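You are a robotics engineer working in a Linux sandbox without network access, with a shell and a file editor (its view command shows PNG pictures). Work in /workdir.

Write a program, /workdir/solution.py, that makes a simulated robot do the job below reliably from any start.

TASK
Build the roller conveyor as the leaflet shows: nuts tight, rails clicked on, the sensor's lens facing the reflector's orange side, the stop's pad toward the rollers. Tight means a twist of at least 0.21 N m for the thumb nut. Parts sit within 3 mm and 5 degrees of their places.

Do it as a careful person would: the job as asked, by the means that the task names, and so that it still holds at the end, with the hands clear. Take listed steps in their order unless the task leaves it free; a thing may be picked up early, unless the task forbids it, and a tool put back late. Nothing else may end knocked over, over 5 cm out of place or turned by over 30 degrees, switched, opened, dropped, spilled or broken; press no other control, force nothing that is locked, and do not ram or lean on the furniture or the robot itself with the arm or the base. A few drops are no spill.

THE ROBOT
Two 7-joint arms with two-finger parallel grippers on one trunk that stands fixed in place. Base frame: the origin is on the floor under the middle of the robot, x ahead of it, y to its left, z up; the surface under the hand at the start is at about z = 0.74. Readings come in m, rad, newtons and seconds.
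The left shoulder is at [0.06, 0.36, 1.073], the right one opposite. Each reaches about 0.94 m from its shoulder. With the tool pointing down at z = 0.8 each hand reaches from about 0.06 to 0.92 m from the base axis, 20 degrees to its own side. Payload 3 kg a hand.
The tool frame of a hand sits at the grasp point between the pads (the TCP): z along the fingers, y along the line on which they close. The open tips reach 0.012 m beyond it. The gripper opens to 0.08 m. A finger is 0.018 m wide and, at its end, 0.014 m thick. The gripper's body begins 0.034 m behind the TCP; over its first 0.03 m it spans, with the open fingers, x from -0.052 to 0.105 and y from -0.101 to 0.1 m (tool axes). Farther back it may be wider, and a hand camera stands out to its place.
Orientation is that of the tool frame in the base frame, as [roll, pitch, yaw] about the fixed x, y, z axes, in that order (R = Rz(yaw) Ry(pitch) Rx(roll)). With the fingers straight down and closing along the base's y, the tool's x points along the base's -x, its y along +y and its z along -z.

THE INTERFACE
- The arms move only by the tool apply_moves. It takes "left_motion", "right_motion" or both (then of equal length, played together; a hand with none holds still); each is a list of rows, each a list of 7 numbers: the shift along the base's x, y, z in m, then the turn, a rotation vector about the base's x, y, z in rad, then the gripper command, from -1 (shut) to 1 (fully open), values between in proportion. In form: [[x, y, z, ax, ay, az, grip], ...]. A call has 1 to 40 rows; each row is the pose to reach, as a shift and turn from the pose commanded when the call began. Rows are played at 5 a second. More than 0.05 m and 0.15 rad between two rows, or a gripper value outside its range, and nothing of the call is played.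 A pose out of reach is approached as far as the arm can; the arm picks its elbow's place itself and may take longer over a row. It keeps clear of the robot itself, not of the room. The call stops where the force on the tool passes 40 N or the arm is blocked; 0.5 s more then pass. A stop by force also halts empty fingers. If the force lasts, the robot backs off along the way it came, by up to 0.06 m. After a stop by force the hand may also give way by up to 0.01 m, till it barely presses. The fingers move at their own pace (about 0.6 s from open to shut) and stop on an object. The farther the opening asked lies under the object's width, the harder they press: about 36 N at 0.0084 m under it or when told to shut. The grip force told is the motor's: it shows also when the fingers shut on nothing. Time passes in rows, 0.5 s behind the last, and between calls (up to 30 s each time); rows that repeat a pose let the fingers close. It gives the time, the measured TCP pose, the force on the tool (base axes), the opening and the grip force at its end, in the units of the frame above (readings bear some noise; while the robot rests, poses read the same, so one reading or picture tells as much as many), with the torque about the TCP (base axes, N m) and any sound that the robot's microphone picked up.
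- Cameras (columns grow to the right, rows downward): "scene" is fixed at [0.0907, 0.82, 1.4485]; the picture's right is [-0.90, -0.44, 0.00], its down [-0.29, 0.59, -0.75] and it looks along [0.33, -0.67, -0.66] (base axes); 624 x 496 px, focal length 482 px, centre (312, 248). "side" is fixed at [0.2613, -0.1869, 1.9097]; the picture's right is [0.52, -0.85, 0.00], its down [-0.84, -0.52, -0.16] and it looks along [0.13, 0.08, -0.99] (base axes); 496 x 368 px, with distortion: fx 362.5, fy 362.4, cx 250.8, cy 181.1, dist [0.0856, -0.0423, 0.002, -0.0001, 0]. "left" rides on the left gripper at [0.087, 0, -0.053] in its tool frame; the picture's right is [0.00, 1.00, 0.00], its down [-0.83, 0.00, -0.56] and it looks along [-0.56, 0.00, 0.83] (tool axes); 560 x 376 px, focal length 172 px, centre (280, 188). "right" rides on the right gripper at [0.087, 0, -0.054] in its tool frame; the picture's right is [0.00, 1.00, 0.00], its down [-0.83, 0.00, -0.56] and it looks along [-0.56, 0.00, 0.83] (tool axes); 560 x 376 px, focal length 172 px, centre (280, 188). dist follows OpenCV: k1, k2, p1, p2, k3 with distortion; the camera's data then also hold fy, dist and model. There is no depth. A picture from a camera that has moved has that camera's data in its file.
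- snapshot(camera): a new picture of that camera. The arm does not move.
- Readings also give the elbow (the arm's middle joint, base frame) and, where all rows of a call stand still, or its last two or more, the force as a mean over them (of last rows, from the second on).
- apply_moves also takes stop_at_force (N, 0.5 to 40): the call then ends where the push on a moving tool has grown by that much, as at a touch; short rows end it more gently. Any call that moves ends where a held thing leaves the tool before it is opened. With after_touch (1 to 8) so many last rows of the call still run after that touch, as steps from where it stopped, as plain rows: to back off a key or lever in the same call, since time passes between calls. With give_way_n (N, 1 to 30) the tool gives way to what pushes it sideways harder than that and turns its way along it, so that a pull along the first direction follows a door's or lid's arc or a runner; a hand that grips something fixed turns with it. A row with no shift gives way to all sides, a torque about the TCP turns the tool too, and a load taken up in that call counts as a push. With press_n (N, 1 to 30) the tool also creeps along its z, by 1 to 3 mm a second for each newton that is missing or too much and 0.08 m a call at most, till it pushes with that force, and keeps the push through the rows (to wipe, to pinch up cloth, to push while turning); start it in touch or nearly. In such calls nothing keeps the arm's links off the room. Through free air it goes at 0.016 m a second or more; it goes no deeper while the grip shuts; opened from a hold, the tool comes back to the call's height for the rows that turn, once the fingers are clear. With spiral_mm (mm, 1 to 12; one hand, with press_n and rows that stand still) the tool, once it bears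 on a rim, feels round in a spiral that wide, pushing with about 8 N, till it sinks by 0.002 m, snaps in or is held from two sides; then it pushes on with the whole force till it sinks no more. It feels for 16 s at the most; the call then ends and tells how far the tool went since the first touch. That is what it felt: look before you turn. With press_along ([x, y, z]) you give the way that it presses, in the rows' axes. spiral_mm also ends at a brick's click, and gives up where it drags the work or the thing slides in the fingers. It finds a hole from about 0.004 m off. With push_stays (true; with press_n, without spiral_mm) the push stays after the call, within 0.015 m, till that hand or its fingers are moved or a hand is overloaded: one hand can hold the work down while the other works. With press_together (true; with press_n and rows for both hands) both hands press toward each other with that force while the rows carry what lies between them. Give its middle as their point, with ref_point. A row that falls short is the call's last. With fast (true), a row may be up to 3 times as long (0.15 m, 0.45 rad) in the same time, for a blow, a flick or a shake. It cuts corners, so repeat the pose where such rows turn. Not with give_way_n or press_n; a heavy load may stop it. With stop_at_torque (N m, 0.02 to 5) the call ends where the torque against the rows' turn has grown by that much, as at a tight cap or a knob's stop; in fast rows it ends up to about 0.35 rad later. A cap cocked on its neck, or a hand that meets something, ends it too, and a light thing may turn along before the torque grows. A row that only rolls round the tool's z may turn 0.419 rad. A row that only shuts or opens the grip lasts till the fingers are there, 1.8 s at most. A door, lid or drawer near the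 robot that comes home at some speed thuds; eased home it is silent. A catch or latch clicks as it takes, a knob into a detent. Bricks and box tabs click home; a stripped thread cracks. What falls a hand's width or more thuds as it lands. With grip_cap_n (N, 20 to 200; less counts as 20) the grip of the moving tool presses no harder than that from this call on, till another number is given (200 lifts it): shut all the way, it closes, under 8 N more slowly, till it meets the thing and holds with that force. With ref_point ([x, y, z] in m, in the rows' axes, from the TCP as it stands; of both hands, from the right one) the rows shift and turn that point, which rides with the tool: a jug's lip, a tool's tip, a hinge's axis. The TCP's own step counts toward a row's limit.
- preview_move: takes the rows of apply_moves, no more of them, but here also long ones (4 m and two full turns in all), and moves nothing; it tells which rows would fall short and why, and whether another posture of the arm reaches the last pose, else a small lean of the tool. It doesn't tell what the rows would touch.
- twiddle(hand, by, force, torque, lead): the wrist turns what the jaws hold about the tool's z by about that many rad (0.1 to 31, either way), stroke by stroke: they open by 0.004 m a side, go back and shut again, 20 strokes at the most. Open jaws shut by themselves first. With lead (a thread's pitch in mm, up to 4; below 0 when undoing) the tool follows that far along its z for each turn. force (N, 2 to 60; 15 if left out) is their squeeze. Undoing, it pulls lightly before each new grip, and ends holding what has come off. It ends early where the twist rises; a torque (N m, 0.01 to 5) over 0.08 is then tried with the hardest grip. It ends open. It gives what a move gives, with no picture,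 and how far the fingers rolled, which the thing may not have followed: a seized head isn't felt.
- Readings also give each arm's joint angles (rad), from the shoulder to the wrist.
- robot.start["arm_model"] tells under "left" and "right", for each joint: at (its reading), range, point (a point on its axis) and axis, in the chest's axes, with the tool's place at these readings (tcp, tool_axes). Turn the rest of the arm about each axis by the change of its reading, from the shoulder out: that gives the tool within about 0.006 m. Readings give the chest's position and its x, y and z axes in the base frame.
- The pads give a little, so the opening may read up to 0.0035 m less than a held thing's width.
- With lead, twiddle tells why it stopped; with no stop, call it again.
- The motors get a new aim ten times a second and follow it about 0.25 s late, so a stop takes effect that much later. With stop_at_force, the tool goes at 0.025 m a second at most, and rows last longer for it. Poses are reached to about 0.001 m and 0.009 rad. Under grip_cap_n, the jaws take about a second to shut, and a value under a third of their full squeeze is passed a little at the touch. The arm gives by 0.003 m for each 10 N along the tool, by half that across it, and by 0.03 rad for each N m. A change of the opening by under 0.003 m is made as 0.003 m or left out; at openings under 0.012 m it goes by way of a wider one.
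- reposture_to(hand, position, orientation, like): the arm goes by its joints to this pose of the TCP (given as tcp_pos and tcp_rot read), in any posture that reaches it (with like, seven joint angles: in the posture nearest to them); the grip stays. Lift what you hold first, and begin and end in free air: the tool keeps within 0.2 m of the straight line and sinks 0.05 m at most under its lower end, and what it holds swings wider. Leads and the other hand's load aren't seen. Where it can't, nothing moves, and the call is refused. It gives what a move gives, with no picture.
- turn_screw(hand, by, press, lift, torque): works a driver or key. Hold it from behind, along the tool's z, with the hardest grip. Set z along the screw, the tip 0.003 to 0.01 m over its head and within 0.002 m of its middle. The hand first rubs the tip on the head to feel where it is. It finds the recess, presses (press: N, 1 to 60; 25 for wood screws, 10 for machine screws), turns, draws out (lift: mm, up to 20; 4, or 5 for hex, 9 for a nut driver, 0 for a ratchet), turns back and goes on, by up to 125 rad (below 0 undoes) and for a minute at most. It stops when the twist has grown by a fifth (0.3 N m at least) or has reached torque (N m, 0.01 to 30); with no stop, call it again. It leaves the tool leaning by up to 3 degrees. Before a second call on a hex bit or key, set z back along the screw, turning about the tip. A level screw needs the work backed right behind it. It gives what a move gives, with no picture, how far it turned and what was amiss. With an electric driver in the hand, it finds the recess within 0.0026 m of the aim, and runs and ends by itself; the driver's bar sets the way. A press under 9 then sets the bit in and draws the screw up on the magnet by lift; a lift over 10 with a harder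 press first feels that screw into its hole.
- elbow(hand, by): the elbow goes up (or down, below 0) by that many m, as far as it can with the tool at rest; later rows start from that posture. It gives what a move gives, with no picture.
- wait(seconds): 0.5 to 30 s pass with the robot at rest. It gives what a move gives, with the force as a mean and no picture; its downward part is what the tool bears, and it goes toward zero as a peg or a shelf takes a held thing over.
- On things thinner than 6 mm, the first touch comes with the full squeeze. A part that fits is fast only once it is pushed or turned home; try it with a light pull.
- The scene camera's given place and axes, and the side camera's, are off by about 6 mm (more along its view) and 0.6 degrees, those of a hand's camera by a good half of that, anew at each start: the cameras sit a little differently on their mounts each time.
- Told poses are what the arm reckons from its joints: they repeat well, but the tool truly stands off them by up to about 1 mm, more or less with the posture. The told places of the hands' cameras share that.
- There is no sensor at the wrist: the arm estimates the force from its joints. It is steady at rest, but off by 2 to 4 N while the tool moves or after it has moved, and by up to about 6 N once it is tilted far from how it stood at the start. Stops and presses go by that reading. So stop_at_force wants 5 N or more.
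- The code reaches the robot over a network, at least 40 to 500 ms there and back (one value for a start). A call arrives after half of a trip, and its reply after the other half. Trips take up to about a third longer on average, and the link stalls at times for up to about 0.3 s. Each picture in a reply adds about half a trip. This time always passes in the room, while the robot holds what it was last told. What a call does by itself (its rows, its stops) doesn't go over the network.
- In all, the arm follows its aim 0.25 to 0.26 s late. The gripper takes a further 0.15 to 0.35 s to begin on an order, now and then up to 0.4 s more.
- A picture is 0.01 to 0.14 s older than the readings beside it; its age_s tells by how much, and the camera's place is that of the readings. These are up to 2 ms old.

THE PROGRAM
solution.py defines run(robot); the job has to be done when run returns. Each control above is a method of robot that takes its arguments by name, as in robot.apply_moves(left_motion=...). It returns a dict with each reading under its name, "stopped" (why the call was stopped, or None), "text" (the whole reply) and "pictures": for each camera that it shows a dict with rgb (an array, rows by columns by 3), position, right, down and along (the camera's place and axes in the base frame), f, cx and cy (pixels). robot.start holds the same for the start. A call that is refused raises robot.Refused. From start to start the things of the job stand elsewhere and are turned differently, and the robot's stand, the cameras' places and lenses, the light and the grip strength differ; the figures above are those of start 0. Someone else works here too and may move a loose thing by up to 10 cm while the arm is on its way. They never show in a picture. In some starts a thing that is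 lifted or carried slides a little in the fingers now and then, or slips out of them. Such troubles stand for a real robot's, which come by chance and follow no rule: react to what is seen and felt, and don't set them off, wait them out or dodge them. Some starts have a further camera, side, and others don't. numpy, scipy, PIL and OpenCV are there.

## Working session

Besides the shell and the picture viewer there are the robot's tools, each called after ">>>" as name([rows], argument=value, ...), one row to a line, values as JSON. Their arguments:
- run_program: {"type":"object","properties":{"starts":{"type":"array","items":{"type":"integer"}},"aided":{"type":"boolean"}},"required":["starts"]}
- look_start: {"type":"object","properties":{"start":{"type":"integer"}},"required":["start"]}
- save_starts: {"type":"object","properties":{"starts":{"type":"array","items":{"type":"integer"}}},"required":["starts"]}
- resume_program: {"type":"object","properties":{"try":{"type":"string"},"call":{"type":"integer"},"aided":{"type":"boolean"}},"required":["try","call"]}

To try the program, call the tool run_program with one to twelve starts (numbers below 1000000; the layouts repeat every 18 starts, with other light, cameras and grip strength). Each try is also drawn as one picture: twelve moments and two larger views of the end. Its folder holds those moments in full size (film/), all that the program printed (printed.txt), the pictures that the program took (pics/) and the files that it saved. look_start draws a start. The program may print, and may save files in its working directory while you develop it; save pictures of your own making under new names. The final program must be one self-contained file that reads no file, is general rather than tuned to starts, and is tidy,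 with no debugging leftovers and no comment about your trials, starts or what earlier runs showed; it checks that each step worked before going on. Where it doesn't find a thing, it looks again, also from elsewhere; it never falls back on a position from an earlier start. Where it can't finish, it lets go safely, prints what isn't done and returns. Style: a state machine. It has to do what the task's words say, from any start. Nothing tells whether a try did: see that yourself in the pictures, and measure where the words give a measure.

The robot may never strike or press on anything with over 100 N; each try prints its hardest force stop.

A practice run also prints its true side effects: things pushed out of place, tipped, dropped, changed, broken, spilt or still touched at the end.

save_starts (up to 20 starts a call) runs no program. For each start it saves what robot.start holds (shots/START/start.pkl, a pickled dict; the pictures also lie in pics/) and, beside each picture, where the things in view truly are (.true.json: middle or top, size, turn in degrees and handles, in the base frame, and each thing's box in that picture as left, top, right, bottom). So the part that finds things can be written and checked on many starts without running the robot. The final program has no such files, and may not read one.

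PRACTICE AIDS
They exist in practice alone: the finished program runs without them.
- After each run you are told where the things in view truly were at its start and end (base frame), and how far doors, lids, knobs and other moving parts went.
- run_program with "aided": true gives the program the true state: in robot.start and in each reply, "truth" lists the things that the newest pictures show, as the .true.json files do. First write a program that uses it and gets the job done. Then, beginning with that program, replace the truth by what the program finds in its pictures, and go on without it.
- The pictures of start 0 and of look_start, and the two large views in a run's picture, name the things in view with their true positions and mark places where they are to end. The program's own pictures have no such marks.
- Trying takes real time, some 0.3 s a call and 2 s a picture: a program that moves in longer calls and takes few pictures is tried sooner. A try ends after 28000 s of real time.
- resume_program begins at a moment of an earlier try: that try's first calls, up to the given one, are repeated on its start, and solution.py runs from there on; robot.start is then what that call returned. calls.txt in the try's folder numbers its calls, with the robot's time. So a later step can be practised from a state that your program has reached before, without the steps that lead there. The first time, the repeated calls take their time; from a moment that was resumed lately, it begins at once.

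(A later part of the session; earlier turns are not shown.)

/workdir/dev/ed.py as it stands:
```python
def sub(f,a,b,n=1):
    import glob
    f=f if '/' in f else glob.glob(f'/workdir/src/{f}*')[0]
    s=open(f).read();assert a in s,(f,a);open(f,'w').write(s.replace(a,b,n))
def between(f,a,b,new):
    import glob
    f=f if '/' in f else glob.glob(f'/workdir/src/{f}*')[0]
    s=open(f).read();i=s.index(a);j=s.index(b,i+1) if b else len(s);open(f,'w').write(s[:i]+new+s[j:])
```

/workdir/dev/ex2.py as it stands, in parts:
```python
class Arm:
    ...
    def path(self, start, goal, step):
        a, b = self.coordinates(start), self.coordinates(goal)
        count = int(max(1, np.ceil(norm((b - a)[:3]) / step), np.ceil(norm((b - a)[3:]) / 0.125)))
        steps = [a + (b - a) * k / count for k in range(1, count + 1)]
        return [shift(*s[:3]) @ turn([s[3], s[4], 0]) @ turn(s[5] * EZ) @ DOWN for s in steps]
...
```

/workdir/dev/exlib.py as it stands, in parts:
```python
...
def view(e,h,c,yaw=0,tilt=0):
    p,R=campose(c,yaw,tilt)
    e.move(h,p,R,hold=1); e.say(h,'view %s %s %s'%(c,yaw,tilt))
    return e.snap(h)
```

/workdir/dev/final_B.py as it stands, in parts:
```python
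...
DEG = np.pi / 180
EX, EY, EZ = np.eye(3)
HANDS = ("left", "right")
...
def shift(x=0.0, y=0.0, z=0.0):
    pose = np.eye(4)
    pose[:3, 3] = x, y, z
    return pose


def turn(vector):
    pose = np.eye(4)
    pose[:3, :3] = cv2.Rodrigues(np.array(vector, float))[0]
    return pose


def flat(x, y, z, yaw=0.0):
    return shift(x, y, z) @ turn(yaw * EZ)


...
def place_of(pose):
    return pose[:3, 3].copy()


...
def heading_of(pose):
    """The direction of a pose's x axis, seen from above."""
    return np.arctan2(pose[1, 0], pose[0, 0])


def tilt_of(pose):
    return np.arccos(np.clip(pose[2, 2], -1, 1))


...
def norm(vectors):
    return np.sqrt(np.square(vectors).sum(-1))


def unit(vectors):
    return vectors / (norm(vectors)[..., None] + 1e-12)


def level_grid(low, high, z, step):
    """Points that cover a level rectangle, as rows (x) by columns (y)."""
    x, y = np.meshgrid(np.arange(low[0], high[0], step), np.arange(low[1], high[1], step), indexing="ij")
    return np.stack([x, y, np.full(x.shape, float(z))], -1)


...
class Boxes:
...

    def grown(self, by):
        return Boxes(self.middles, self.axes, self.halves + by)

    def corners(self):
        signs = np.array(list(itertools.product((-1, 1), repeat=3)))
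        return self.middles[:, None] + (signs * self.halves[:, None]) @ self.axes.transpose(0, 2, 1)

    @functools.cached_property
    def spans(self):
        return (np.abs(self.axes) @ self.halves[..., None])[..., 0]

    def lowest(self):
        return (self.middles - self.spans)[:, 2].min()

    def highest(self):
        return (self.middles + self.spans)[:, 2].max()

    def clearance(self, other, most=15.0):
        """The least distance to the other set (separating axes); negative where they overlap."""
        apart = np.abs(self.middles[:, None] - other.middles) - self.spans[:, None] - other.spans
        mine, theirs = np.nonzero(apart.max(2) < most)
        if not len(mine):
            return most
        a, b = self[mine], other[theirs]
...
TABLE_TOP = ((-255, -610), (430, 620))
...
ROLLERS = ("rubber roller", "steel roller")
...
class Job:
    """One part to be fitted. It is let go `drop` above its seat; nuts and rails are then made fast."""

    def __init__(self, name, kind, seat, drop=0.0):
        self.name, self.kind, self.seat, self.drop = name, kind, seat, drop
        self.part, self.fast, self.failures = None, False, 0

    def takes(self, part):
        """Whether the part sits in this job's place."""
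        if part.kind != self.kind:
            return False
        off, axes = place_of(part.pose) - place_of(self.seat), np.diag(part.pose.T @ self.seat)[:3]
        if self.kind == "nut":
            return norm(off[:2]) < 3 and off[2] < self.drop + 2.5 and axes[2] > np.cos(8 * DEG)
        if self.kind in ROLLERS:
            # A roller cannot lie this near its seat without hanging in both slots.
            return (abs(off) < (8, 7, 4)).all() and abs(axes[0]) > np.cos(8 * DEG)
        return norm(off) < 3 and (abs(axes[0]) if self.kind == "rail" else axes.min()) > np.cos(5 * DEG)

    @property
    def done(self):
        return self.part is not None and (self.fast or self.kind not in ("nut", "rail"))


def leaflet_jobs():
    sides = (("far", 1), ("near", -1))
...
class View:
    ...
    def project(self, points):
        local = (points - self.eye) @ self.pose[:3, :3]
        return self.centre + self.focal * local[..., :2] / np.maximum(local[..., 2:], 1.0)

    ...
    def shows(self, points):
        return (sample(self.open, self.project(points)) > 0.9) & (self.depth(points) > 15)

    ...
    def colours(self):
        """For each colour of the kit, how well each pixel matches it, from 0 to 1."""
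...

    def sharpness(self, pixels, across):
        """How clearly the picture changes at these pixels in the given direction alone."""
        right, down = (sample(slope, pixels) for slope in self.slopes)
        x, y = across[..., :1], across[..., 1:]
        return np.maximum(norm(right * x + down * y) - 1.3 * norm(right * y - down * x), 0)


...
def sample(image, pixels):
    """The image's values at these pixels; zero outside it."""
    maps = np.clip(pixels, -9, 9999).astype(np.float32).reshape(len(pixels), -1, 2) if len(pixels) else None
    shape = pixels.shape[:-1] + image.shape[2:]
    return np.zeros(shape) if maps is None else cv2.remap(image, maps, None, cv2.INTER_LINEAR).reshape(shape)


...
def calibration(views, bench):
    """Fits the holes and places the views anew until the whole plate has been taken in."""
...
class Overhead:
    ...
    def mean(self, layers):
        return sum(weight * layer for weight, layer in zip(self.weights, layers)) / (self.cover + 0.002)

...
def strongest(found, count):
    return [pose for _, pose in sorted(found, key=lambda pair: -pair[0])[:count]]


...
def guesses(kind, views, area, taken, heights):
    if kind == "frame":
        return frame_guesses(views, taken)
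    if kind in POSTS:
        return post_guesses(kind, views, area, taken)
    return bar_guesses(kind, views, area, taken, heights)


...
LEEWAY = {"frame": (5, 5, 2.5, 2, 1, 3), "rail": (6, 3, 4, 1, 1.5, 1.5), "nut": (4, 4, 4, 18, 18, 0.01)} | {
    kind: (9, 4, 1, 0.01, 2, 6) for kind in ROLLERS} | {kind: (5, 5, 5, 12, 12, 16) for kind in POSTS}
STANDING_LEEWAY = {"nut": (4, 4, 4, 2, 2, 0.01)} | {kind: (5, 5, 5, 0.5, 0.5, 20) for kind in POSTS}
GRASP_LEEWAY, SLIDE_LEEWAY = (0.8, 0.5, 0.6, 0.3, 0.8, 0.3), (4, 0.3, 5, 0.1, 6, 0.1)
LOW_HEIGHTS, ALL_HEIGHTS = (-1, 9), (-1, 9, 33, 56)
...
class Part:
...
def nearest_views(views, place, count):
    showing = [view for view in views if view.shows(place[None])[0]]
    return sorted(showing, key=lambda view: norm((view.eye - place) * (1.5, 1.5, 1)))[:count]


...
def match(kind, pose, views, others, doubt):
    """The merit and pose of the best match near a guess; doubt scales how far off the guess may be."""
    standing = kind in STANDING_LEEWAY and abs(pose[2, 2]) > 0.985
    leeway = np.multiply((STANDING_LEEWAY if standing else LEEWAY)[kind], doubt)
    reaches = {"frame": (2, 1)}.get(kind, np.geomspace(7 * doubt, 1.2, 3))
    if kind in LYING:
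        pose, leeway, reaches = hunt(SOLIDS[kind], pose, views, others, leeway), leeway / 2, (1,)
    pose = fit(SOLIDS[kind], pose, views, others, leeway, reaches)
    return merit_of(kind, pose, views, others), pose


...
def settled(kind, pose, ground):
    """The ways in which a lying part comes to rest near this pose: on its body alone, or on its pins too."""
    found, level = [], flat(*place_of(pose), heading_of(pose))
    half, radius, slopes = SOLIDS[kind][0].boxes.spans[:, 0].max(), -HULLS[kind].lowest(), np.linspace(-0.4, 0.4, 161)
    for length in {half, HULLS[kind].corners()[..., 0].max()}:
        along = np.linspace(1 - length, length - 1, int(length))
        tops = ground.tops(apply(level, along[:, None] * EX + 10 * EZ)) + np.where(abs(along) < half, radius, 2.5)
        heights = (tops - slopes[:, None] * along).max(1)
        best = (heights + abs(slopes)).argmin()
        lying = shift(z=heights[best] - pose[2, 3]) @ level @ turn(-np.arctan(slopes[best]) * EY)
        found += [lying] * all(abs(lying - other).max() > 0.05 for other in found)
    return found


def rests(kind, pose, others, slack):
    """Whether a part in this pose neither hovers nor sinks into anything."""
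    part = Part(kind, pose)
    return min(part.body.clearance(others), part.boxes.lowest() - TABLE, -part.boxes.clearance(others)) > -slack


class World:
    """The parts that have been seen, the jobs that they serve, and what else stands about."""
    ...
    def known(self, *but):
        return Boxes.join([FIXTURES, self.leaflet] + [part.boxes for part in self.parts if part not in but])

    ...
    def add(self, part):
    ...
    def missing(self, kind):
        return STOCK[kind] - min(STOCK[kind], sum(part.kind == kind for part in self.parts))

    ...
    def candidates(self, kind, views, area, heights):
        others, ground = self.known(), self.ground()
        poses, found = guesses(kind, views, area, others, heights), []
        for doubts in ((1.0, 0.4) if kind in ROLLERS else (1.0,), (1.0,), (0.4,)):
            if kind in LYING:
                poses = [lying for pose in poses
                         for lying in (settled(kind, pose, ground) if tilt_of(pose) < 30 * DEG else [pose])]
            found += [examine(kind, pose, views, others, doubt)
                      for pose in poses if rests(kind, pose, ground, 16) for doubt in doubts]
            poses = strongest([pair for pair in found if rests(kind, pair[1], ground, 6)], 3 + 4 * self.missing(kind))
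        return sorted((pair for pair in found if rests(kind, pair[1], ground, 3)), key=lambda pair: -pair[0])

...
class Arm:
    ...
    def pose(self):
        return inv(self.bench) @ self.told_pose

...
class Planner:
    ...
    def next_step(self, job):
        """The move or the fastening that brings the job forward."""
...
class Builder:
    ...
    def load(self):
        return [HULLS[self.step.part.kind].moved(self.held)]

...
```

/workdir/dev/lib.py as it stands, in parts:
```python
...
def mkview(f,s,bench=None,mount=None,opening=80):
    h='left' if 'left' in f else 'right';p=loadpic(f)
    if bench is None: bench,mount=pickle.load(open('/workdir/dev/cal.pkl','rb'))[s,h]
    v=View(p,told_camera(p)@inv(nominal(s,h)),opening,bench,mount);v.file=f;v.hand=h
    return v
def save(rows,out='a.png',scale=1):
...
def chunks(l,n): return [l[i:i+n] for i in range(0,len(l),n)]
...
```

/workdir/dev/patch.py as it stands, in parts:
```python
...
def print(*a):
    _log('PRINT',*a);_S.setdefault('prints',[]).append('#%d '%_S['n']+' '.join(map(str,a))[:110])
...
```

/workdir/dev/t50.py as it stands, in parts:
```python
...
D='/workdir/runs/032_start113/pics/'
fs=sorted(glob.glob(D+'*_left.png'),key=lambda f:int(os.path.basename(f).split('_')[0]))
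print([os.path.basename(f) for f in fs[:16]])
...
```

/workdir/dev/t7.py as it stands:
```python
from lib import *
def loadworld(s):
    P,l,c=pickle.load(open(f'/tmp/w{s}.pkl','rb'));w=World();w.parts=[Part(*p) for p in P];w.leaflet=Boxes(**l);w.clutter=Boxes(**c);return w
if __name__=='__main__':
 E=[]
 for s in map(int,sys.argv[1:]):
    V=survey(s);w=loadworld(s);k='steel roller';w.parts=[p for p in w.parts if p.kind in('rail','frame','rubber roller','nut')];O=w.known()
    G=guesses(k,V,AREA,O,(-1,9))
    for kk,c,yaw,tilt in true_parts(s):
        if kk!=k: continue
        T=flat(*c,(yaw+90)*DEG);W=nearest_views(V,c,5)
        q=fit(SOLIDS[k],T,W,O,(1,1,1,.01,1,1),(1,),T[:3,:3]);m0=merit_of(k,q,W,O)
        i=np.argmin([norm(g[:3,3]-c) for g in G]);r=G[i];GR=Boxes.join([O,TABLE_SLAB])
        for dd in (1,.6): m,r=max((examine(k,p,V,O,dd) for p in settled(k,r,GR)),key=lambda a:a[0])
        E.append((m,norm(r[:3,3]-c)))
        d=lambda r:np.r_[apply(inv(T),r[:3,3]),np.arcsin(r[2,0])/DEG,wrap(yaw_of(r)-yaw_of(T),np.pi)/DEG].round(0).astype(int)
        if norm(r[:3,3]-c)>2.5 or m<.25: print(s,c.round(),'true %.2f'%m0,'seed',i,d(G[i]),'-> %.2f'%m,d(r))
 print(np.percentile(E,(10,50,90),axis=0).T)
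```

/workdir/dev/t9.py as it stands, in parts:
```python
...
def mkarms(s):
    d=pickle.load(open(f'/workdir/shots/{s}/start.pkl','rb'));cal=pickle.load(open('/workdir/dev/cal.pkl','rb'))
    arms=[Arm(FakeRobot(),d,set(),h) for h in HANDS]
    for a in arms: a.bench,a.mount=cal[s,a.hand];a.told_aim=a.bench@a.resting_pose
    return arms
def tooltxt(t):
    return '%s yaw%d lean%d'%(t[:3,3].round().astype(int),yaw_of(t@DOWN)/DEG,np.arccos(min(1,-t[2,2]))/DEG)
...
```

```bash
cd /workdir; cd dev; cat > e.py <<'E'
from lib import *
D='/workdir/runs/036_start117/pics/'
fs=sorted(glob.glob(D+'*_left.png')+glob.glob(D+'*_right.png'))
bench=shift(600,120,752.7);P=np.array([[64,-123,44.]]);t=[]
for f in fs:
    n=int(os.path.basename(f).split('_')[0])
    if n<205: continue
    v=mkview(f,9,bench,np.eye(4))
    if v.shows(P)[0] and norm(v.eye-P[0])<260 and len(t)<18:
        u=v.project(P)[0];im=cv2.resize(cv2.getRectSubPix(v.rgb,(150,150),tuple(map(float,u))),(250,250),interpolation=cv2.INTER_CUBIC)
        cv2.putText(im,os.path.basename(f)[:5],(5,20),0,.6,(255,255,0),2);t.append(im)
save(chunks(t,6),'b.png')
E
python3 e.py; cat ../src/55_find.py
```

```text
# ---------------------------------------------------------------- where things may be

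class Overhead:
    """Several views laid over each other on one level; near and steep views count most."""

    def __init__(self, views, area, z, step, steepness=8):
        self.grid, self.step = np.float32(level_grid(*area, z, step)), step
        self.views, self.pixels, self.weights = views, [], []
        for view in views:
            distance = norm(self.grid - np.float32(view.eye))
            self.pixels.append(np.float32(view.project(self.grid)))
            shown = (sample(view.open, self.pixels[-1]) > 0.9) & (view.eye[2] > z + 15)
            self.weights.append(np.float32(shown * ((view.eye[2] - z) / distance) ** steepness * (250 / distance) ** 2))
        self.cover = sum(self.weights)

    def mean(self, layers):
        return sum(weight * layer for weight, layer in zip(self.weights, layers)) / (self.cover + 0.002)

    def colour(self, *names):
        return self.mean(sample(sum(view.colours[name] for name in names), pixels)
                         for view, pixels in zip(self.views, self.pixels))

    def greys(self):
        return (sample(view.grey, pixels) / view.white.mean() for view, pixels in zip(self.views, self.pixels))

    def streaks(self):
        """As complex numbers: how streaked each place is, and twice the streaks' direction."""
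        slopes = (cv2.Sobel(grey, -1, 0, 1) + 1j * cv2.Sobel(grey, -1, 1, 0) for grey in self.greys())
        return self.mean(-slope ** 2 / (abs(slope) ** 2 + (0.35 * self.step) ** 2) for slope in slopes)

    def outside(self, boxes, within=0.0):
        """1 where none of the boxes comes within that height of this level, else 0."""
        mask = np.ones(self.grid.shape[:2], np.float32)
        standing = abs(boxes.middles[:, 2] - self.grid[0, 0, 2]) < boxes.spans[:, 2] + within
        for corners in (boxes[standing].corners() - self.grid[0, 0]) / self.step:
            cv2.fillConvexPoly(mask, cv2.convexHull(np.int32(corners[:, 1::-1].round())), 0)
        return mask

    def peaks(self, layer_at, pattern, reach, yaws, least, apart):
        """Where and at which yaw a pattern (a function of complex places) suits a layer: (strength, pose) for each."""
        steps = np.arange(-(reach // self.step), reach // self.step + 1) * self.step
        best, turned = np.zeros((2, *self.grid.shape[:2]), np.float32)
        for yaw in yaws:
            kernel = np.float32(pattern((steps[:, None] + 1j * steps) * np.exp(-1j * yaw)))
            strength = cv2.filter2D(np.float32(layer_at(yaw)), -1, kernel / kernel[kernel > 0].sum(),
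                                    borderType=cv2.BORDER_CONSTANT)
            turned[strength > best] = yaw
            best = np.maximum(best, strength)
        tops = np.nonzero((best == ndimage.maximum_filter(best, int(apart / self.step))) & (best > least))
        return [(best[at], flat(*self.grid[at], turned[at])) for at in zip(*tops)]

    def bars(self, layer_at, length, width, turns, least):
        def pattern(places):
            beyond = np.maximum(abs(places.real) - length / 2, abs(places.imag) - width / 2)
            return 1.4 * ramp(beyond, 1, -1) - 0.4 * ramp(beyond, 8, 6)
        return self.peaks(layer_at, pattern, length / 2 + 10, np.arange(turns) * np.pi / turns, least, 18)


def strongest(found, count):
    return [pose for _, pose in sorted(found, key=lambda pair: -pair[0])[:count]]


def distinct(poses, apart):
    """The poses without those that put everything within a hand's width about where an earlier one does."""
    marks = [apply(pose, 80 * np.eye(4, 3)) for pose in poses]
    return [pose for k, pose in enumerate(poses) if all(norm(marks[k] - old).max() > apart for old in marks[:k])]


def stray_holes(view):
    """The pixels of small dark spots in the view that are not holes of the plate."""
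    image = np.log(view.rgb[..., 2] + np.float32(10))
    depth = cv2.GaussianBlur(image, (0, 0), 3.0) - cv2.GaussianBlur(image, (0, 0), 1.3)
    depth = cv2.resize(depth * view.open, None, fx=3, fy=3, interpolation=cv2.INTER_CUBIC)
    pixels = (np.argwhere((depth == ndimage.maximum_filter(depth, 13)) & (depth > 0.025))[:, ::-1] - 1) / 3
    return pixels[cKDTree(view.project(PLATE.holes)).query(pixels)[0] > 1.3]


def grown_lattice(pixels, seed, steps):
    """Which of the pixels go on with the lattice that has these two steps at the seed, and their numbers in it."""
    mapping = np.linalg.inv(np.r_[np.c_[steps.T, seed], [EZ]])
    for radius, slack in ((1.8, 0.25), (3, 0.2), (5, 0.15), (8, 0.12), (13, 0.12), (24, 0.12)):
        numbers = cv2.perspectiveTransform(pixels[None], mapping)[0]
        good = (norm(numbers) < radius) & (norm(numbers - numbers.round()) < slack)
        good[good] = (norm(numbers[good, None] - numbers[good]) < 1.7).sum(1) > 2
        mapping = cv2.findHomography(pixels[good], numbers[good].round())[0] if good.sum() > 6 else None
        if mapping is None:
            break
    return good, numbers[good].round()


def lattices(view):
    """Patches of holes at the kit's pitch on any plane: for each its pose (z toward the camera) and holes' places."""
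    pixels = stray_holes(view)
    free, tree = np.ones(len(pixels), bool), cKDTree(pixels)
    for k in range(len(pixels) if len(pixels) > 20 else 0):
        steps = pixels[tree.query(pixels[k], 9)[1][1:]] - pixels[k]
        steps = steps[norm(steps[:, None] + steps).min(1) < 0.2 * norm(steps)]
        crossing = np.flatnonzero(abs(unit(steps) @ unit(steps[:1]).T) < 0.85)
        if not free[k] or not len(crossing):
            continue
        good, numbers = grown_lattice(pixels, pixels[k], steps[[0, crossing[0]]])
        if len(numbers) < 18:
            continue
        free &= ~good
        # Seen aslant, a diagonal may have been taken for a side.
        shears = [np.array([[1, a, 0], [b, 1, 0]]) for a, b in ((0, 0), (1, 0), (-1, 0), (0, 1), (0, -1))]
        misfit, pose, places = min(((*view.resect(PITCH * numbers @ shear, pixels[good]), PITCH * numbers @ shear)
                                    for shear in shears), key=lambda found: found[0])
        if misfit < 0.8:
            yield pose, places


def frame_guesses(views, taken):
    """Poses that put the flange's holes on a patch of holes in one view and suit the edges in that view best."""
    flange, poses = SOLIDS["frame"][0], []
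    attitudes = [turn(k * np.pi / 2 * EZ) @ turn(over * EX) for k in range(4) for over in (0, np.pi)]
    for view in views:
        for plane, places in lattices(view):
            ways = [shift(*places[norm(places).argmin()]) @ attitude @ shift(*-hole)
                    for attitude in attitudes for hole in flange.holes]
            counts = np.array([flange.boxes.hold(apply(inv(way), places), 1).sum() for way in ways])
            ways = [plane @ way for way, count in zip(ways, counts) if count > max(16, 0.93 * counts.max())]
            poses += strongest([(edge_support(SOLIDS["frame"], way, [view], taken), way) for way in ways
                                if HULLS["frame"].moved(way).lowest() > TABLE - 16], 4)
    return distinct(poses, 3)


def bar_guesses(kind, views, area, taken, heights):
    found = []
    for z in heights:
        level = Overhead(views, area, z, 1.5 if kind == "steel roller" else 2.5)
        free = level.outside(taken)
        if kind == "steel roller":
            streaks = level.streaks() * free * (1 - 0.7 * level.colour("table", "blue"))
            found += level.bars(lambda yaw: (streaks * np.exp(-2j * yaw)).real, 76, 17, 24, 0.12)
        else:
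            layer = level.colour(SOLIDS[kind][0].colour) * free
            length, width, turns = {"rail": (299, 14, 120), "nut": (24, 24, 1), "rubber roller": (76, 20, 24)}[kind]
            found += level.bars(lambda yaw: layer, length, width, turns, 0.3)
    return strongest(found, len(heights) * (24 if kind == "steel roller" else 5))


def post_guesses(kind, views, area, taken):
    """Poses that put the post's head where its colour shows in all views at once."""
    head = SOLIDS[kind][0]
    front_colours = {solid.colour for solid in SOLIDS[kind][2:]}
    grids, layers = [], []
    for z in np.arange(TABLE + 9, 70, 10):
        level = Overhead(views, area, z, 3.0, steepness=0)
        own, front = level.colour(head.colour.replace("white", "plain")), level.colour(*front_colours)
        # Orange shows on the reflector alone, whereas the other fronts are as dark as many things.
        telling = 1 + 5 * front if kind == "reflector" else np.minimum(3 * own, 1) ** 4
        agreed = np.minimum(own + front, 1) ** 4 * telling
        agreed *= level.outside(taken.grown(6)) * ramp(level.cover - np.max(level.weights, 0), 0.2, 1)
        layers.append(cv2.blur(agreed, (4, 4)) - cv2.blur(agreed, (17, 17)) if kind == "reflector"
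                      else cv2.GaussianBlur(agreed, (0, 0), 5))
        grids.append(level.grid)
    layers, grids = ndimage.gaussian_filter(np.array(layers), 0.7), np.array(grids)
    tops = (layers == ndimage.maximum_filter(layers, (5, 11, 11))) & (layers > max(0.1, 0.6 * layers.max()))
    ground, poses = Boxes.join([taken, TABLE_SLAB]), []
    # A place may be the head's middle or, since a stem looks as white as the reflector, lie near the foot.
    ways = [attitude @ shift(*-head.boxes.middles[0]) for attitude in POST_ATTITUDES]
    ways += [attitude @ shift(z=-10) for attitude in POST_ATTITUDES[2:] if kind == "reflector"]
    for place, centred in itertools.product(strongest(list(zip(layers[tops], grids[tops])), 6), ways):
        # It may also be the top that shows there, or the post may lie on the ground below.
        heights = (place[2], place[2] + 2 - head.boxes.moved(centred).highest(),
                   ground.tops(place[None])[0] - HULLS[kind].moved(centred).lowest())
        poses += [pose @ turn(yaw * DEG * EZ) @ centred
                  for pose in distinct([shift(*place[:2], z) for z in heights], 3) for yaw in range(0, 360, 30)]
    return poses


def guesses(kind, views, area, taken, heights):
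    if kind == "frame":
        return frame_guesses(views, taken)
    if kind in POSTS:
        return post_guesses(kind, views, area, taken)
    return bar_guesses(kind, views, area, taken, heights)


def covered(views, taken, narrowest):
    """The patches of the table top that something other than the taken boxes covers, as points."""
    level = Overhead(views, TABLE_TOP, TABLE, 3.0)
    mask = np.uint8((level.colour("table") < 0.3) & (level.cover > 0.003)) * np.uint8(level.outside(taken, 100))
    for how, size in ((cv2.MORPH_OPEN, narrowest), (cv2.MORPH_CLOSE, 30)):
        mask = cv2.morphologyEx(mask, how, np.ones((size // 3 | 1,) * 2, np.uint8))
    count, labels = cv2.connectedComponents(mask)
    patches = [level.grid[labels == label] for label in range(1, count)]
    return sorted((patch for patch in patches if len(patch) > 350), key=len, reverse=True)


def leaflet_at(x, y, yaw, half_width):
    return Block((-2, 120), half_width, (0, 310)).boxes.moved(flat(x, y, TABLE, yaw) @ turn(LEAFLET_LEAN * EY))


def find_leaflet(views):
    """The leaning leaflet as an obstacle: the largest covered patch beyond the plate; or None."""
    patches = covered(views, Block((-400, 135), 700, 50).boxes, 45)
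    if not patches or np.ptp(patches[0][:, 1]) < 300:
        return None
    x, y = patches[0][:, :2].T
    columns = np.unique(y[abs(y - np.median(y)) < 130])
    slope, offset = theilslopes([x[y == column].min() for column in columns], columns)[:2]
    foot = y[x - offset - slope * y < 25]
    middle = (foot.min() + foot.max()) / 2
    return leaflet_at(offset + slope * middle, middle, -np.arctan(slope), np.ptp(foot) / 2 + 6)


def find_clutter(views, taken):
    """Boxes round whatever else lies on the table, strip by strip."""
    strips = [strip for patch in covered(views, taken, 6)
              for strip in np.array_split(patch[patch[:, 1].argsort(), :2], np.ptp(patch[:, 1]) // 20 + 1)]
    heights = TABLE, TABLE + CLUTTER_HEIGHT
    return boxes_of(Block(*zip(strip.min(0) - 3, strip.max(0) + 3), heights) for strip in strips)
```

View /workdir/v/b.png

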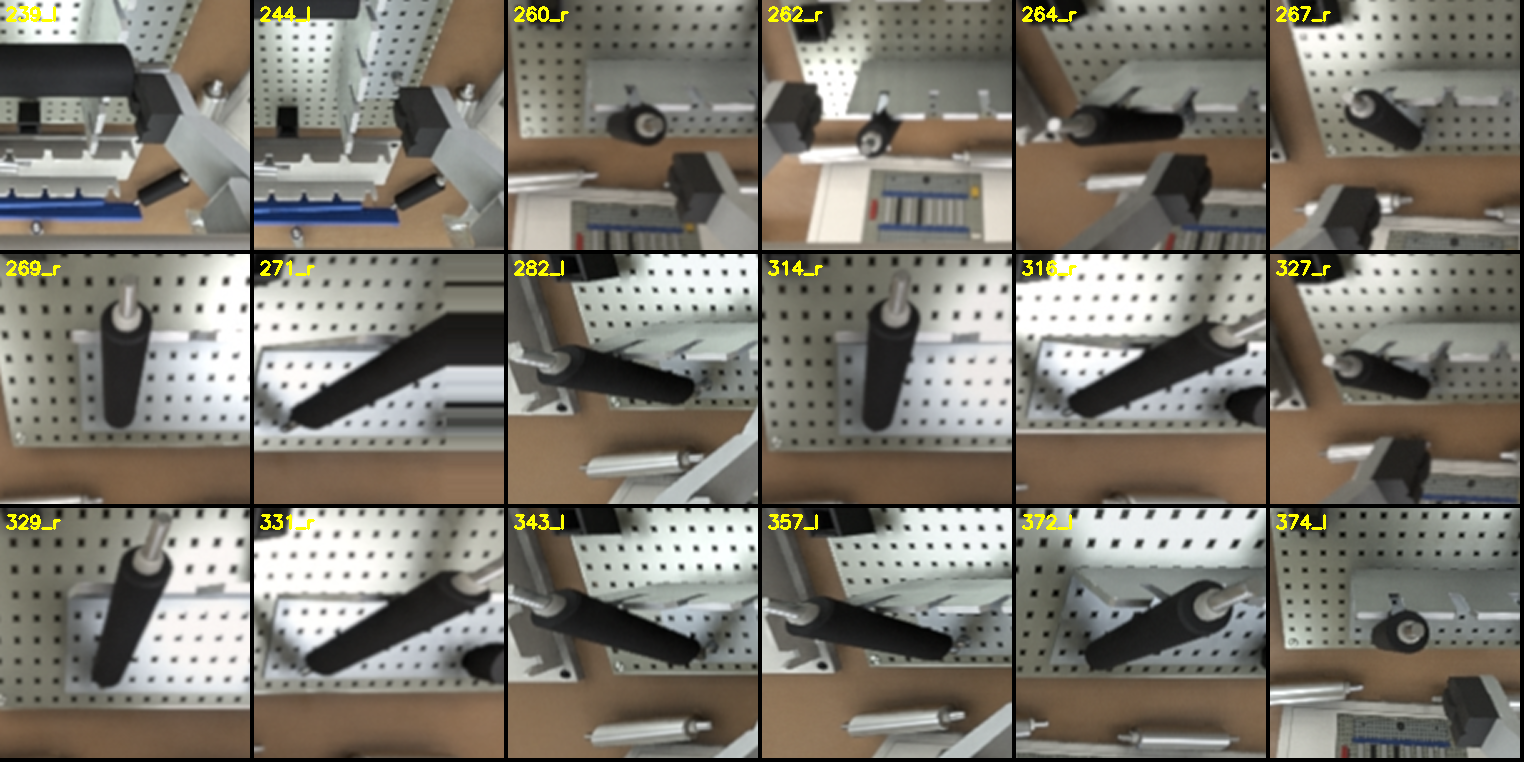

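```bash
cd /workdir && md5sum solution.py dev/final_B.py && cat src/50_fit.py; cp -r src /tmp/src_B; cat /tmp/g3.py | head -20
```

```text
1dec499dcb794dd8afd9d88e078c83c0  solution.py
1dec499dcb794dd8afd9d88e078c83c0  dev/final_B.py


# ---------------------------------------------------------------- fitting a shape to pictures

class Outline:
    """The points on a shape's edges that one view shows, and what the picture holds across them."""

    def __init__(self, solids, pose, view, others):
        eye = apply(inv(pose), view.eye)
        edges = [solid.edges(eye) for solid in solids]
        counts = [len(rows) for rows in edges]
        colour = np.repeat([solid.colour for solid in solids], counts)
        point, along, one, two = np.concatenate(edges).transpose(1, 0, 2)
        facing = np.array([((eye - point) * face).sum(1) > 0 for face in (one, two)])
        placed, outward, own = apply(pose, point), one + two, boxes_of(solids)
        # Edges are judged in groups: either end, either side of the main solid, either side of the rest.
        side = (outward @ np.cross(eye, EX) > 0) + np.where(np.arange(len(point)) < len(edges[0]), 2, 4)
        group = np.where(abs(along[:, 0]) > 0.7, side, point[:, 0] > 0)
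        keep = np.flatnonzero(facing.any(0) & view.shows(placed))
        for face, other in ((one, two), (two, one)):
            keep = keep[~own.hold(point[keep] + 0.3 * face[keep] - 0.1 * other[keep])]
        keep = keep[~own.hide(point[keep] + 0.2 * outward[keep], eye) & ~others.grown(-1).hide(placed[keep], view.eye)]
        self.view, self.points, self.colour = view, placed[keep], colour[keep]
        self.pixels = view.project(self.points)
        along, outward = (view.project(self.points + 0.1 * way[keep] @ pose[:3, :3].T) - self.pixels
                          for way in (along, outward))
        self.across = unit(along[:, ::-1] * (1, -1))
        self.across *= np.where((self.across * outward).sum(1) < 0, -1, 1)[:, None]
        self.bounding, self.group = ~facing.all(0)[keep], group[keep]
        self.weight = np.where(self.bounding, 1, 0.4) * np.minimum(10 * norm(along), 1.5)
        self.scale = view.focal / view.depth(self.points)
        # The flanks of a shiny drum mirror the ground, so it may look that much slimmer.
        self.flank = np.repeat([solid.flank for solid in solids], counts)[keep] * self.scale * (self.group > 1)

    def evidence(self, offsets):
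        """Edge strength at these offsets (pixels) across the outline, and its worth given the colour inside."""
        across = self.across[:, None]
        pixels = self.pixels[:, None] + offsets[..., None] * across
        strength = self.view.sharpness(pixels, across)
        worth = strength / (strength + 0.015)
        for name in set(self.colour) - {"metal"}:
            mine = (self.colour == name) & self.bounding
            if name == "gleam":
                mine &= self.scale.max() < 2
                pace = (across * self.scale[:, None, None])[mine]
                inside, outside = (np.mean([self.view.sharpness(pixels[mine] + k * pace, across[mine]) for k in ks], 0)
                                   for ks in (np.arange(-13, -2.9, 1.25), np.arange(1, 6.1, 1.25)))
                worth[mine] *= (inside / (inside + outside + 0.005)) ** 2 * 1.5
            else:
                inside, outside = (sample(self.view.colours[name], (pixels + k * across)[mine]) for k in (-2, 2.5))
                worth[mine] *= (0.05 + 0.95 * inside) * (1 - (0.15 if name == "white" else 0.5) * outside)
        return strength, worth

    def matches(self, reach):
        """For each point, the offsets of the picture's edges within reach (mm) and their worth."""
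        count = int(min(reach * self.scale.max(), 24)) + 3
        offsets = np.arange(-count, count + 1.0)
        strength, worth = self.evidence(offsets)
        before, here, after = strength[:, :-2], strength[:, 1:-1], strength[:, 2:]
        peak = (here > before) & (here >= after)
        exact = offsets[1:-1] + np.where(peak, 0.5 * (before - after) / (before + after - 2 * here - 1e-9), 0)
        worth = worth[:, 1:-1] * peak * here / (ndimage.maximum_filter1d(here, 7) + 1e-9)
        return np.c_[exact, exact + self.flank[:, None]], np.c_[worth, worth * (self.flank[:, None] > 0) * 0.9]


class HoleMarks:
    """The holes of a sieve that one view shows; each counts as a level and an upright piece of edge."""

    def __init__(self, sieve, pose, view, others):
        holes = apply(pose, sieve.holes)
        dots = dark_dots(view, apply(pose, sieve.face), 330)
        distance, nearest = cKDTree(holes).query(dots)
        keep = (distance < 4.5) & (unit(view.eye - dots) @ pose[:3, 2] > 0.45)
        keep[keep] = ~others.grown(2).hide(dots[keep] + 6 * unit(view.eye - dots[keep]), view.eye)
        self.view, self.points = view, np.tile(holes[nearest[keep]], (2, 1))
        self.pixels = view.project(self.points)
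        self.across = np.repeat(np.eye(2), keep.sum(), 0)
        self.offsets = ((np.tile(view.project(dots[keep]), (2, 1)) - self.pixels) * self.across).sum(1)
        self.weight, self.group = np.ones(len(self.points)), np.full(len(self.points), 6)
        self.scale = view.focal / view.depth(self.points)

    def matches(self, reach):
        return self.offsets[:, None], np.ones((len(self.offsets), 1))


def leverage_of(line, origin):
    """How far each of the points moves across its edge for each unit of a nudge."""
    moves = [np.broadcast_to(way, line.points.shape) for way in np.eye(3)]
    moves += [np.cross(way, line.points - origin) for way in np.eye(3)]
    return np.transpose([((line.view.project(line.points + 1e-4 * move) - line.pixels) * line.across).sum(1) * 1e4
                         for move in moves])


def outlines(solids, pose, views, others):
    return [line for view in views if len((line := Outline(solids, pose, view, others)).points) > 4]


def hole_marks(solids, pose, views, others):
    others = Boxes.join([others, boxes_of(solids).moved(pose)])
    return [HoleMarks(solid, pose, view, others) for solid in solids if isinstance(solid, Sieve) for view in views]


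def fit(solids, pose, views, others, leeway, reaches, pivot=np.eye(4)):
    """The pose near the given one whose edges lie best on those of the views.

    leeway: how far it may plausibly be off along and about the axes of the pivot, a frame on the shape (mm, degrees).
    """
    first = pose @ pivot
    restraint = np.kron(np.eye(2), first[:3, :3].T) / (np.array(leeway) * (1, 1, 1, DEG, DEG, DEG))[:, None]
    restraint = restraint.T @ restraint
    for reach in reaches:
        lines = [(line, leverage_of(line, place_of(pose @ pivot)), *line.matches(2 * reach))
                 for line in outlines(solids, pose, views, others) + hole_marks(solids, pose, views, others)]
        step = np.zeros(6)
        for blur in reach * np.array([1, 0.8, 0.6, 0.5, 0.4]):
            normal, pull = restraint.copy(), -restraint @ gap_between(first, pose @ pivot)
            for line, leverage, offsets, worth in lines:
                width = np.maximum(blur * line.scale, 0.6)
                trust = worth ** 2 * np.exp(-0.5 * ((offsets - (leverage @ step)[:, None]) / width[:, None]) ** 2)
                total = trust.sum(1) + 1e-9
                weighted = leverage.T * line.weight * total / (total + 0.1) / (2 * width ** 2)
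                normal += weighted @ leverage
                pull += weighted @ ((trust * offsets).sum(1) / total)
            step = np.linalg.solve(normal, pull)
        pose = nudged(pose @ pivot, step) @ inv(pivot)
    return pose


def hunt(solids, pose, views, others, leeway, pivot=np.eye(4)):
    """Like fit, but rough and over a wider range: an evolutionary search that is not misled by the nearest edge."""
    lines = outlines(solids, pose, views, others)
    if not lines:
        return pose
    reach, fields = 20, []
    for line in lines:
        offsets, worth = line.matches(2.5 * max(leeway[:3]))
        field = np.zeros((len(offsets), 4 * reach + 1), np.float32)
        rows, columns = np.nonzero(worth * (abs(offsets) < reach - 2))
        field[rows, np.int32((2 * (offsets[rows, columns] + reach)).round())] = worth[rows, columns]
        fields.append(np.max([np.roll(field, k, 1) * np.exp(-k * k / 7) for k in range(-3, 4)], 0))
    field = np.concatenate(fields)
    leverage = np.float32(np.concatenate([leverage_of(line, place_of(pose @ pivot)) for line in lines]))
    weights = np.float32(np.concatenate([np.eye(6)[line.group] * line.weight[:, None] for line in lines]))
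    spread_by = (np.array(leeway) * (1, 1, 1, DEG, DEG, DEG))[:, None] * np.kron(np.eye(2), (pose @ pivot)[:3, :3].T)
    chance, kept = np.random.default_rng(len(field)), np.zeros((1, 6))
    for size in (1.0, 0.4, 1.0, 0.3, 0.6, 0.2, 0.08):
        changes = chance.normal(0, size, (500, 6)) * (chance.random((500, 6)) < 0.5)
        changes = changes[changes.any(1)]
        trials = np.r_[kept, chance.choice(kept, len(changes)) + changes]
        columns = np.clip(np.float32(2 * trials @ spread_by) @ leverage.T + 2 * reach + 0.5, 0, 4 * reach)
        support = field.take(np.int32(columns) + np.arange(0, field.size, field.shape[1])) @ weights + 0.4
        kept = trials[np.argsort(0.02 * (trials ** 2).sum(1) - np.log(support).mean(1))[:30]]
    return nudged(pose @ pivot, kept[0] @ spread_by) @ inv(pivot)


def edge_support(solids, pose, views, others):
    """The share of the shape's visible edges that the views bear out, lengthwise and crosswise ones alike."""
    borne, total = np.full(7, 0.4), np.full(7, 2.0)
    for line in outlines(solids, pose, views, others) + hole_marks(solids, pose, views, others):
        offsets, worth = line.matches(1)
        slack = np.maximum(0.7 * line.scale, 0.8)[:, None]
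        borne += np.bincount(line.group, line.weight * (worth * np.exp(-0.5 * (offsets / slack) ** 2)).max(1), 7)
        total += np.bincount(line.group, line.weight, 7)
    return np.exp(np.average(np.log(borne / total), weights=np.sqrt(total - 1.99)))


def colour_support(solids, pose, views, others):
    """How well the views bear out the least convincing of the shape's colours; a hidden one is left in doubt."""
    own = boxes_of(solids).moved(pose)
    colour = np.repeat([solid.colour for solid in solids], [len(solid.boxes.halves) for solid in solids])
    tally = {name: np.array([12.0, 20.0]) for name in (set(colour) - {"metal"}) or {"metal"}}
    for view in views:
        corners = np.clip(view.project(own.corners().reshape(-1, 3)), 0, view.rgb.shape[1::-1])
        size = np.ptp(corners, axis=0)
        pixels = corners.min(0) + size * level_grid((0.02, 0.02), (1, 1), 0, 0.04).reshape(-1, 3)[:, :2]
        rays = view.rays(pixels + np.array([[[1.5, 0]], [[-0.75, 1.3]], [[-0.75, -1.3]]]))
        entries = np.array([own.entries(view.eye, bundle) for bundle in rays])
        names, distance = colour[entries.argmin(1)], entries.min(1)
        inner = np.flatnonzero(np.isfinite(distance).all(0) & (names == names[0]).all(0))
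        inner = inner[np.ptp(distance[:, inner], axis=0) < 5 * distance[0, inner] / view.focal]
        surface = view.eye + rays[0, inner] * distance[0, inner, None]
        seen = inner[view.shows(surface) & ~others.hide(surface, view.eye)]
        for name in tally:
            values = sample(view.colours[name], pixels[seen][names[0, seen] == name])
            tally[name] += np.array([values.sum(), len(values)]) * min(size.prod() / len(pixels), 6)
    return min(matched / area for matched, area in tally.values())


def streak_support(pose, views, others):
    """How clearly the views show the lengthwise streaks of a shiny roller in this pose."""
    borne, total = 0.2, 0.4
    for view in views:
        side = unit(np.cross(apply(inv(pose), view.eye), EX))
        along, across = np.meshgrid(np.arange(-31.5, 32, 1.5), np.arange(-7.5, 8, 1.5))
        skin = apply(pose, np.stack([along, across, np.sqrt(100 - across ** 2)], -1) @ [EX, side, np.cross(EX, side)])
        hidden = others.hide((skin + 14 * unit(view.eye - skin)).reshape(-1, 3), view.eye).reshape(along.shape)
        shown = (view.shows(skin) & ~hidden).all(0)
        if shown.sum() > 9:
            grey = sample(view.grey, view.project(skin[:, shown])) / view.white.mean()
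            streaks, specks = abs(grey[3:] - grey[:-3]).mean(), abs(grey[:, 3:] - grey[:, :-3]).mean()
            # From very near, the roller mirrors the things round it as specks.
            close = norm(view.eye - place_of(pose)) < CLOSE_UP
            borne += shown.mean() * ramp(streaks / (specks + 0.04), 1, 2 if close else 4)
            total += shown.mean()
    return min(1, 1.15 * borne / total)
GYM={None:(tuple(STOCK),('rail','nut',*POSTS)),0:(tuple(STOCK),('rail','reflector')),2:(tuple(STOCK),('frame','rail',*POSTS)),4:(tuple(STOCK),('frame','rail',*POSTS))}

# ---- gym: drops parts on purpose to exercise the recovery
_G={'dropped':collections.Counter(),'now':False,'rng':np.random.default_rng()}
_PL=[(500,-30),(600,-30),(600,20),(700,70),(650,-30),(650,70),(550,120),(500,120),(600,170),(600,120),(550,170),(700,-30),(600,70),(500,20),(650,-30),(650,120),(550,120),(500,70)]
@_wrap(Builder,'take_stock')
def _(o,self):
    r=o(self);s=int(np.argmin(norm(np.array(_PL)-self.arms[0].bench[:2,3])))
    kinds,_G['drop']=GYM.get(s,GYM[None])
    self.world.jobs=[j for j in self.world.jobs if j.kind in kinds];_log('GYM',s,kinds)
    return r
@_wrap(Builder,'screw')
def _(o,self): self.job.fast=True;return self.choose
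@_wrap(Builder,'carry')
def _(o,self):
    j=self.step.job
    if j and j.kind in _G['drop'] and _G['dropped'][j]<1:
        _G['dropped'][j]+=1;self.use(self.step.arm);_G['now']=True
    return o(self)
@_wrap(Arm,'follow')
```

```bash
cd /workdir/dev && cat > e.py <<'E'
from ed import *
sub('40_view','''    def sharpness(self, pixels, across):''','''    @functools.cached_property
    def grain(self):
        """For each pixel of bare metal, a vector: how streaked it is there, and twice the streaks' direction."""
        right, down = (slope[..., 0] for slope in self.slopes)
        grain = cv2.GaussianBlur(np.dstack([down ** 2 - right ** 2, -2 * right * down]), (0, 0), 3)
        energy, metal = (cv2.GaussianBlur(layer, (0, 0), 3) for layer in (right ** 2 + down ** 2, self.colours["gleam"]))
        return grain * (np.sqrt(metal) / (energy + 0.001))[..., None]

    def sharpness(self, pixels, across):''')
sub('55_find','''def post_guesses(''','''def roller_likeness(kind, view, axes):
    """How much the view looks like such a roller along each row of points."""
    pixels = view.project(axes)
    if kind == "steel roller":
        x, y = unit(pixels[:, -1] - pixels[:, 0]).T
        likeness = (sample(view.grain, pixels) * np.c_[x * x - y * y, 2 * x * y][:, None]).sum(2)
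    else:
        likeness = sample(cv2.blur(view.colours["black"], (9, 9)), pixels)
    return np.maximum(np.where(sample(view.open, pixels) > 0.9, likeness, 0.25).mean(1), 0.05)


def propped_guesses(kind, views, area):
    """Poses of a roller that has one end on the plate and leans on the conveyor."""
    found = []
    for slope in np.arange(19, 85, 8) * DEG:
        middles = level_grid(area[0], area[1] + 1, 4 + 53 * np.sin(slope), 4.5).reshape(-1, 1, 3)
        for yaw in np.arange(0, 2 * np.pi, 0.17 / np.cos(slope)):
            way = turn(yaw * EZ) @ turn(-slope * EY)
            axes = middles + np.linspace(-30, 30, 5)[:, None] * way[:3, 0]
            agreed = np.prod([roller_likeness(kind, view, axes) for view in views], 0)
            found.append((agreed.max(), shift(*middles[agreed.argmax(), 0]) @ way))
    return strongest(found, len(found))


def post_guesses(''')
sub('60_world','''GRASP_LEEWAY, SLIDE_LEEWAY''','''PROPPED_LEEWAY = (7, 4, 4, 0.01, 6, 6)
GRASP_LEEWAY, SLIDE_LEEWAY''')
sub('60_world','''    @property
    def body(self):''','''    @property
    def propped(self):
        return self.kind in ROLLERS and tilt_of(self.pose) > 15 * DEG

    @property
    def body(self):''')
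sub('60_world','''    leeway = np.multiply((STANDING_LEEWAY if standing else LEEWAY)[kind], doubt)
''','''    leeway = PROPPED_LEEWAY if Part(kind, pose).propped else (STANDING_LEEWAY if standing else LEEWAY)[kind]
    leeway = np.multiply(leeway, doubt)
''')
sub('60_world','''self.kind in ROLLERS and tilt_of(self.pose) > 15 * DEG''','''self.kind in ROLLERS and abs(self.pose[2, 0]) > np.sin(15 * DEG)''')
sub('60_world','''        poses, found = guesses(kind, views, area, others, heights), []
''','''        poses, found = guesses(kind, views, area, others, heights), []
        if kind in ROLLERS and self.missing(kind) and self.jobs[0].part:
            built = np.clip(area, (-115, -175), (115, 175))
            propped = propped_guesses(kind, nearest_views(views, np.r_[built.mean(0), 0], 4), built)
            poses += itertools.islice((pose for pose in propped if rests(kind, pose, ground, 8)), 10)
''')
sub('60_world','''                poses = [lying for pose in poses
                         for lying in (settled(kind, pose, ground) if tilt_of(pose) < 30 * DEG else [pose])]
''','''                poses = [lying for pose in poses for lying in settled(kind, pose, ground)]
''')
sub('60_world','''    found, level = [], flat(*place_of(pose), heading_of(pose))
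''','''    if tilt_of(pose) > 30 * DEG or Part(kind, pose).propped:
        return [pose]
    found, level = [], flat(*place_of(pose), heading_of(pose))
''')
E
python3 e.py; cat > t54.py <<'E'
from t9 import *
D='/workdir/runs/036_start117/pics/';num=lambda f:int(os.path.basename(f).split('_')[0])
if not os.path.exists('/tmp/c117.pkl'):
    cal={}
    for h in HANDS:
        fs=[f for f in sorted(glob.glob(D+f'*_{h}.png')) if num(f)>4][:12]
        bench=shift(600,120,752.7);cal[h]=calibration([mkview(f,9,bench,np.eye(4)) for f in fs],bench)
    pickle.dump(cal,open('/tmp/c117.pkl','wb'))
cal=pickle.load(open('/tmp/c117.pkl','rb'))
def V(n):
    f=[f for f in glob.glob(D+f'{n:03d}_*.png')][0];return mkview(f,9,*cal['left' if 'left' in f else 'right'])
N=[num(f) for f in sorted(glob.glob(D+'*.png')) if num(f)>258];print(N[:40])
for ns in ((260,262,264),(267,269,271),N[6:13],(327,329,331)):
    w=World();w.leaflet=loadworld(9).leaflet
    for j in w.jobs[:5]: w.add(Part(j.kind,j.seat));j.fast=True
    vs=list(map(V,ns));t=time.time()
    c=w.candidates('rubber roller',vs,TABLE_TOP,ALL_HEIGHTS);print(ns,'%.1fs'%(time.time()-t))
    for m,p in c[:3]: print('   %.2f'%m,p[:3,3],p[:3,0],'body %.1f'%Part('rubber roller',p).body.clearance(w.known()))
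    if c: w.add(Part('rubber roller',c[0][1],c[0][0]))
    c2=w.candidates('steel roller',vs,((-110,-170),(110,170)),ALL_HEIGHTS)
    for m,p in c2[:2]: print('   steel %.2f'%m,p[:3,3],p[:3,0])
    if c:
        P=Planner(w,mkarms(9))
        for _ in range(4):
          try: st=P.next_step(w.jobs[5]);print(type(st).__name__,st.arm.hand,bool(st.job),tooltxt(st.pick),'->',tooltxt(st.put),st.cost);break
          except StepFailed as e: print(e)
E
python3 t54.py; cat t15.py
```

```text
[260, 262, 264, 267, 269, 271, 273, 275, 277, 279, 282, 284, 286, 288, 290, 293, 295, 297, 299, 301, 303, 305, 307, 309, 312, 314, 316, 319, 321, 323, 325, 327, 329, 331, 333, 335, 337, 339, 343, 345]
(260, 262, 264) 4.7s
   0.48 [  63.67 -123.09   44.14] [-0.65 -0.01  0.76] body -1.5
   0.48 [  63.72 -123.1    44.14] [-0.65 -0.01  0.76] body -1.5
   0.48 [  63.64 -123.05   44.13] [-0.65 -0.01  0.76] body -1.6
   steel 0.14 [67.42 71.14 12.91] [ 0.01  1.   -0.  ]
   steel 0.14 [ 6.5  -7.97 11.4 ] [ 1.   -0.02 -0.05]
Move right True [  65 -124   49] yaw-2 lean21 -> [ -2 -88  54] yaw0 lean28 2.1570246511530704
(267, 269, 271) 3.9s
   0.48 [  63.32 -121.97   45.69] [-0.65 -0.01  0.76] body -1.2
   0.47 [  63.41 -122.24   46.07] [-0.65 -0.01  0.76] body -1.2
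   0.47 [  63.39 -121.86   45.66] [-0.65 -0.01  0.76] body -1.2
   steel 0.15 [-93.05  62.43  13.17] [-0.02  1.    0.01]
   steel 0.15 [-93.01  62.88  13.27] [-0.02  1.    0.01]
Move right True [  65 -122   50] yaw-2 lean22 -> [ -2 -88  54] yaw0 lean28 2.1899156676765563
[273, 275, 277, 279, 282, 284, 286] 3.2s
   0.29 [  78.01 -156.8    11.94] [0.32 0.94 0.09] body -1.3
   0.29 [  77.7  -156.66   12.31] [0.33 0.94 0.08] body -0.8
   0.29 [  77.8  -156.43   12.41] [0.32 0.94 0.09] body -0.8
   steel 0.25 [-44.66  36.69  63.  ] [ 0.    1.   -0.01]
   steel 0.25 [-44.66  36.7   62.99] [ 0.    1.   -0.01]
Move right True [  75 -171   21] yaw71 lean11 -> [-14 -88  60] yaw0 lean0 2.926119349712285
(327, 329, 331) 3.5s
   0.51 [  63.26 -122.22   44.39] [-0.65 -0.02  0.76] body -2.1
   0.51 [  63.49 -122.13   43.95] [-0.64 -0.03  0.76] body -2.1
   0.51 [  63.28 -122.27   44.43] [-0.65 -0.02  0.76] body -2.0
   steel 0.18 [ 26.1  -69.97  54.36] [-0.11 -0.53  0.84]
   steel 0.17 [ 27.68 -71.43  52.07] [-0.07 -0.57  0.82]
Move right True [  65 -123   49] yaw-2 lean22 -> [ -2 -88  54] yaw0 lean28 2.184053795382322
# replay local searches: all candidates of lying kinds with truth errors
from rl import *
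def allfinds(r,ns,area,heights,parts,kinds):
    V=[r.view(n) for n in ns];w=r.world(max(ns[0],min(r.snaps)));w.parts=[Part(*p) for p in parts];out=[]
    for j in w.jobs: j.part=None
    for kind in kinds:
        miss=w.missing(kind)
        for m,q in w.candidates(kind,V,area,heights):
            p=Part(kind,q,m)
            if m>PLAUSIBLE and w.is_new(p):
                T=[t for n in ns if (t:=r.truth(n,kind,p.middle))];e=min([norm(t[0]-p.middle) for t in T],default=999)
                w.parts.append(p);out.append('%s/%d %.2f%s%s'%(kind[:3],miss,m,'' if e<6 else ' FALSE(%d)'%e,np.int32(p.middle) if e>=6 else ''))
    return out
if __name__=='__main__':
  for r in runs(*sys.argv[1:]):
    seen=0
    for ns,area,heights,parts in r.of('find'):
        if len(ns)==3 and seen<5: seen+=1;print(r.name,ns[0],*allfinds(r,ns,area,heights,parts,LYING),sep=' | ',flush=True)
```

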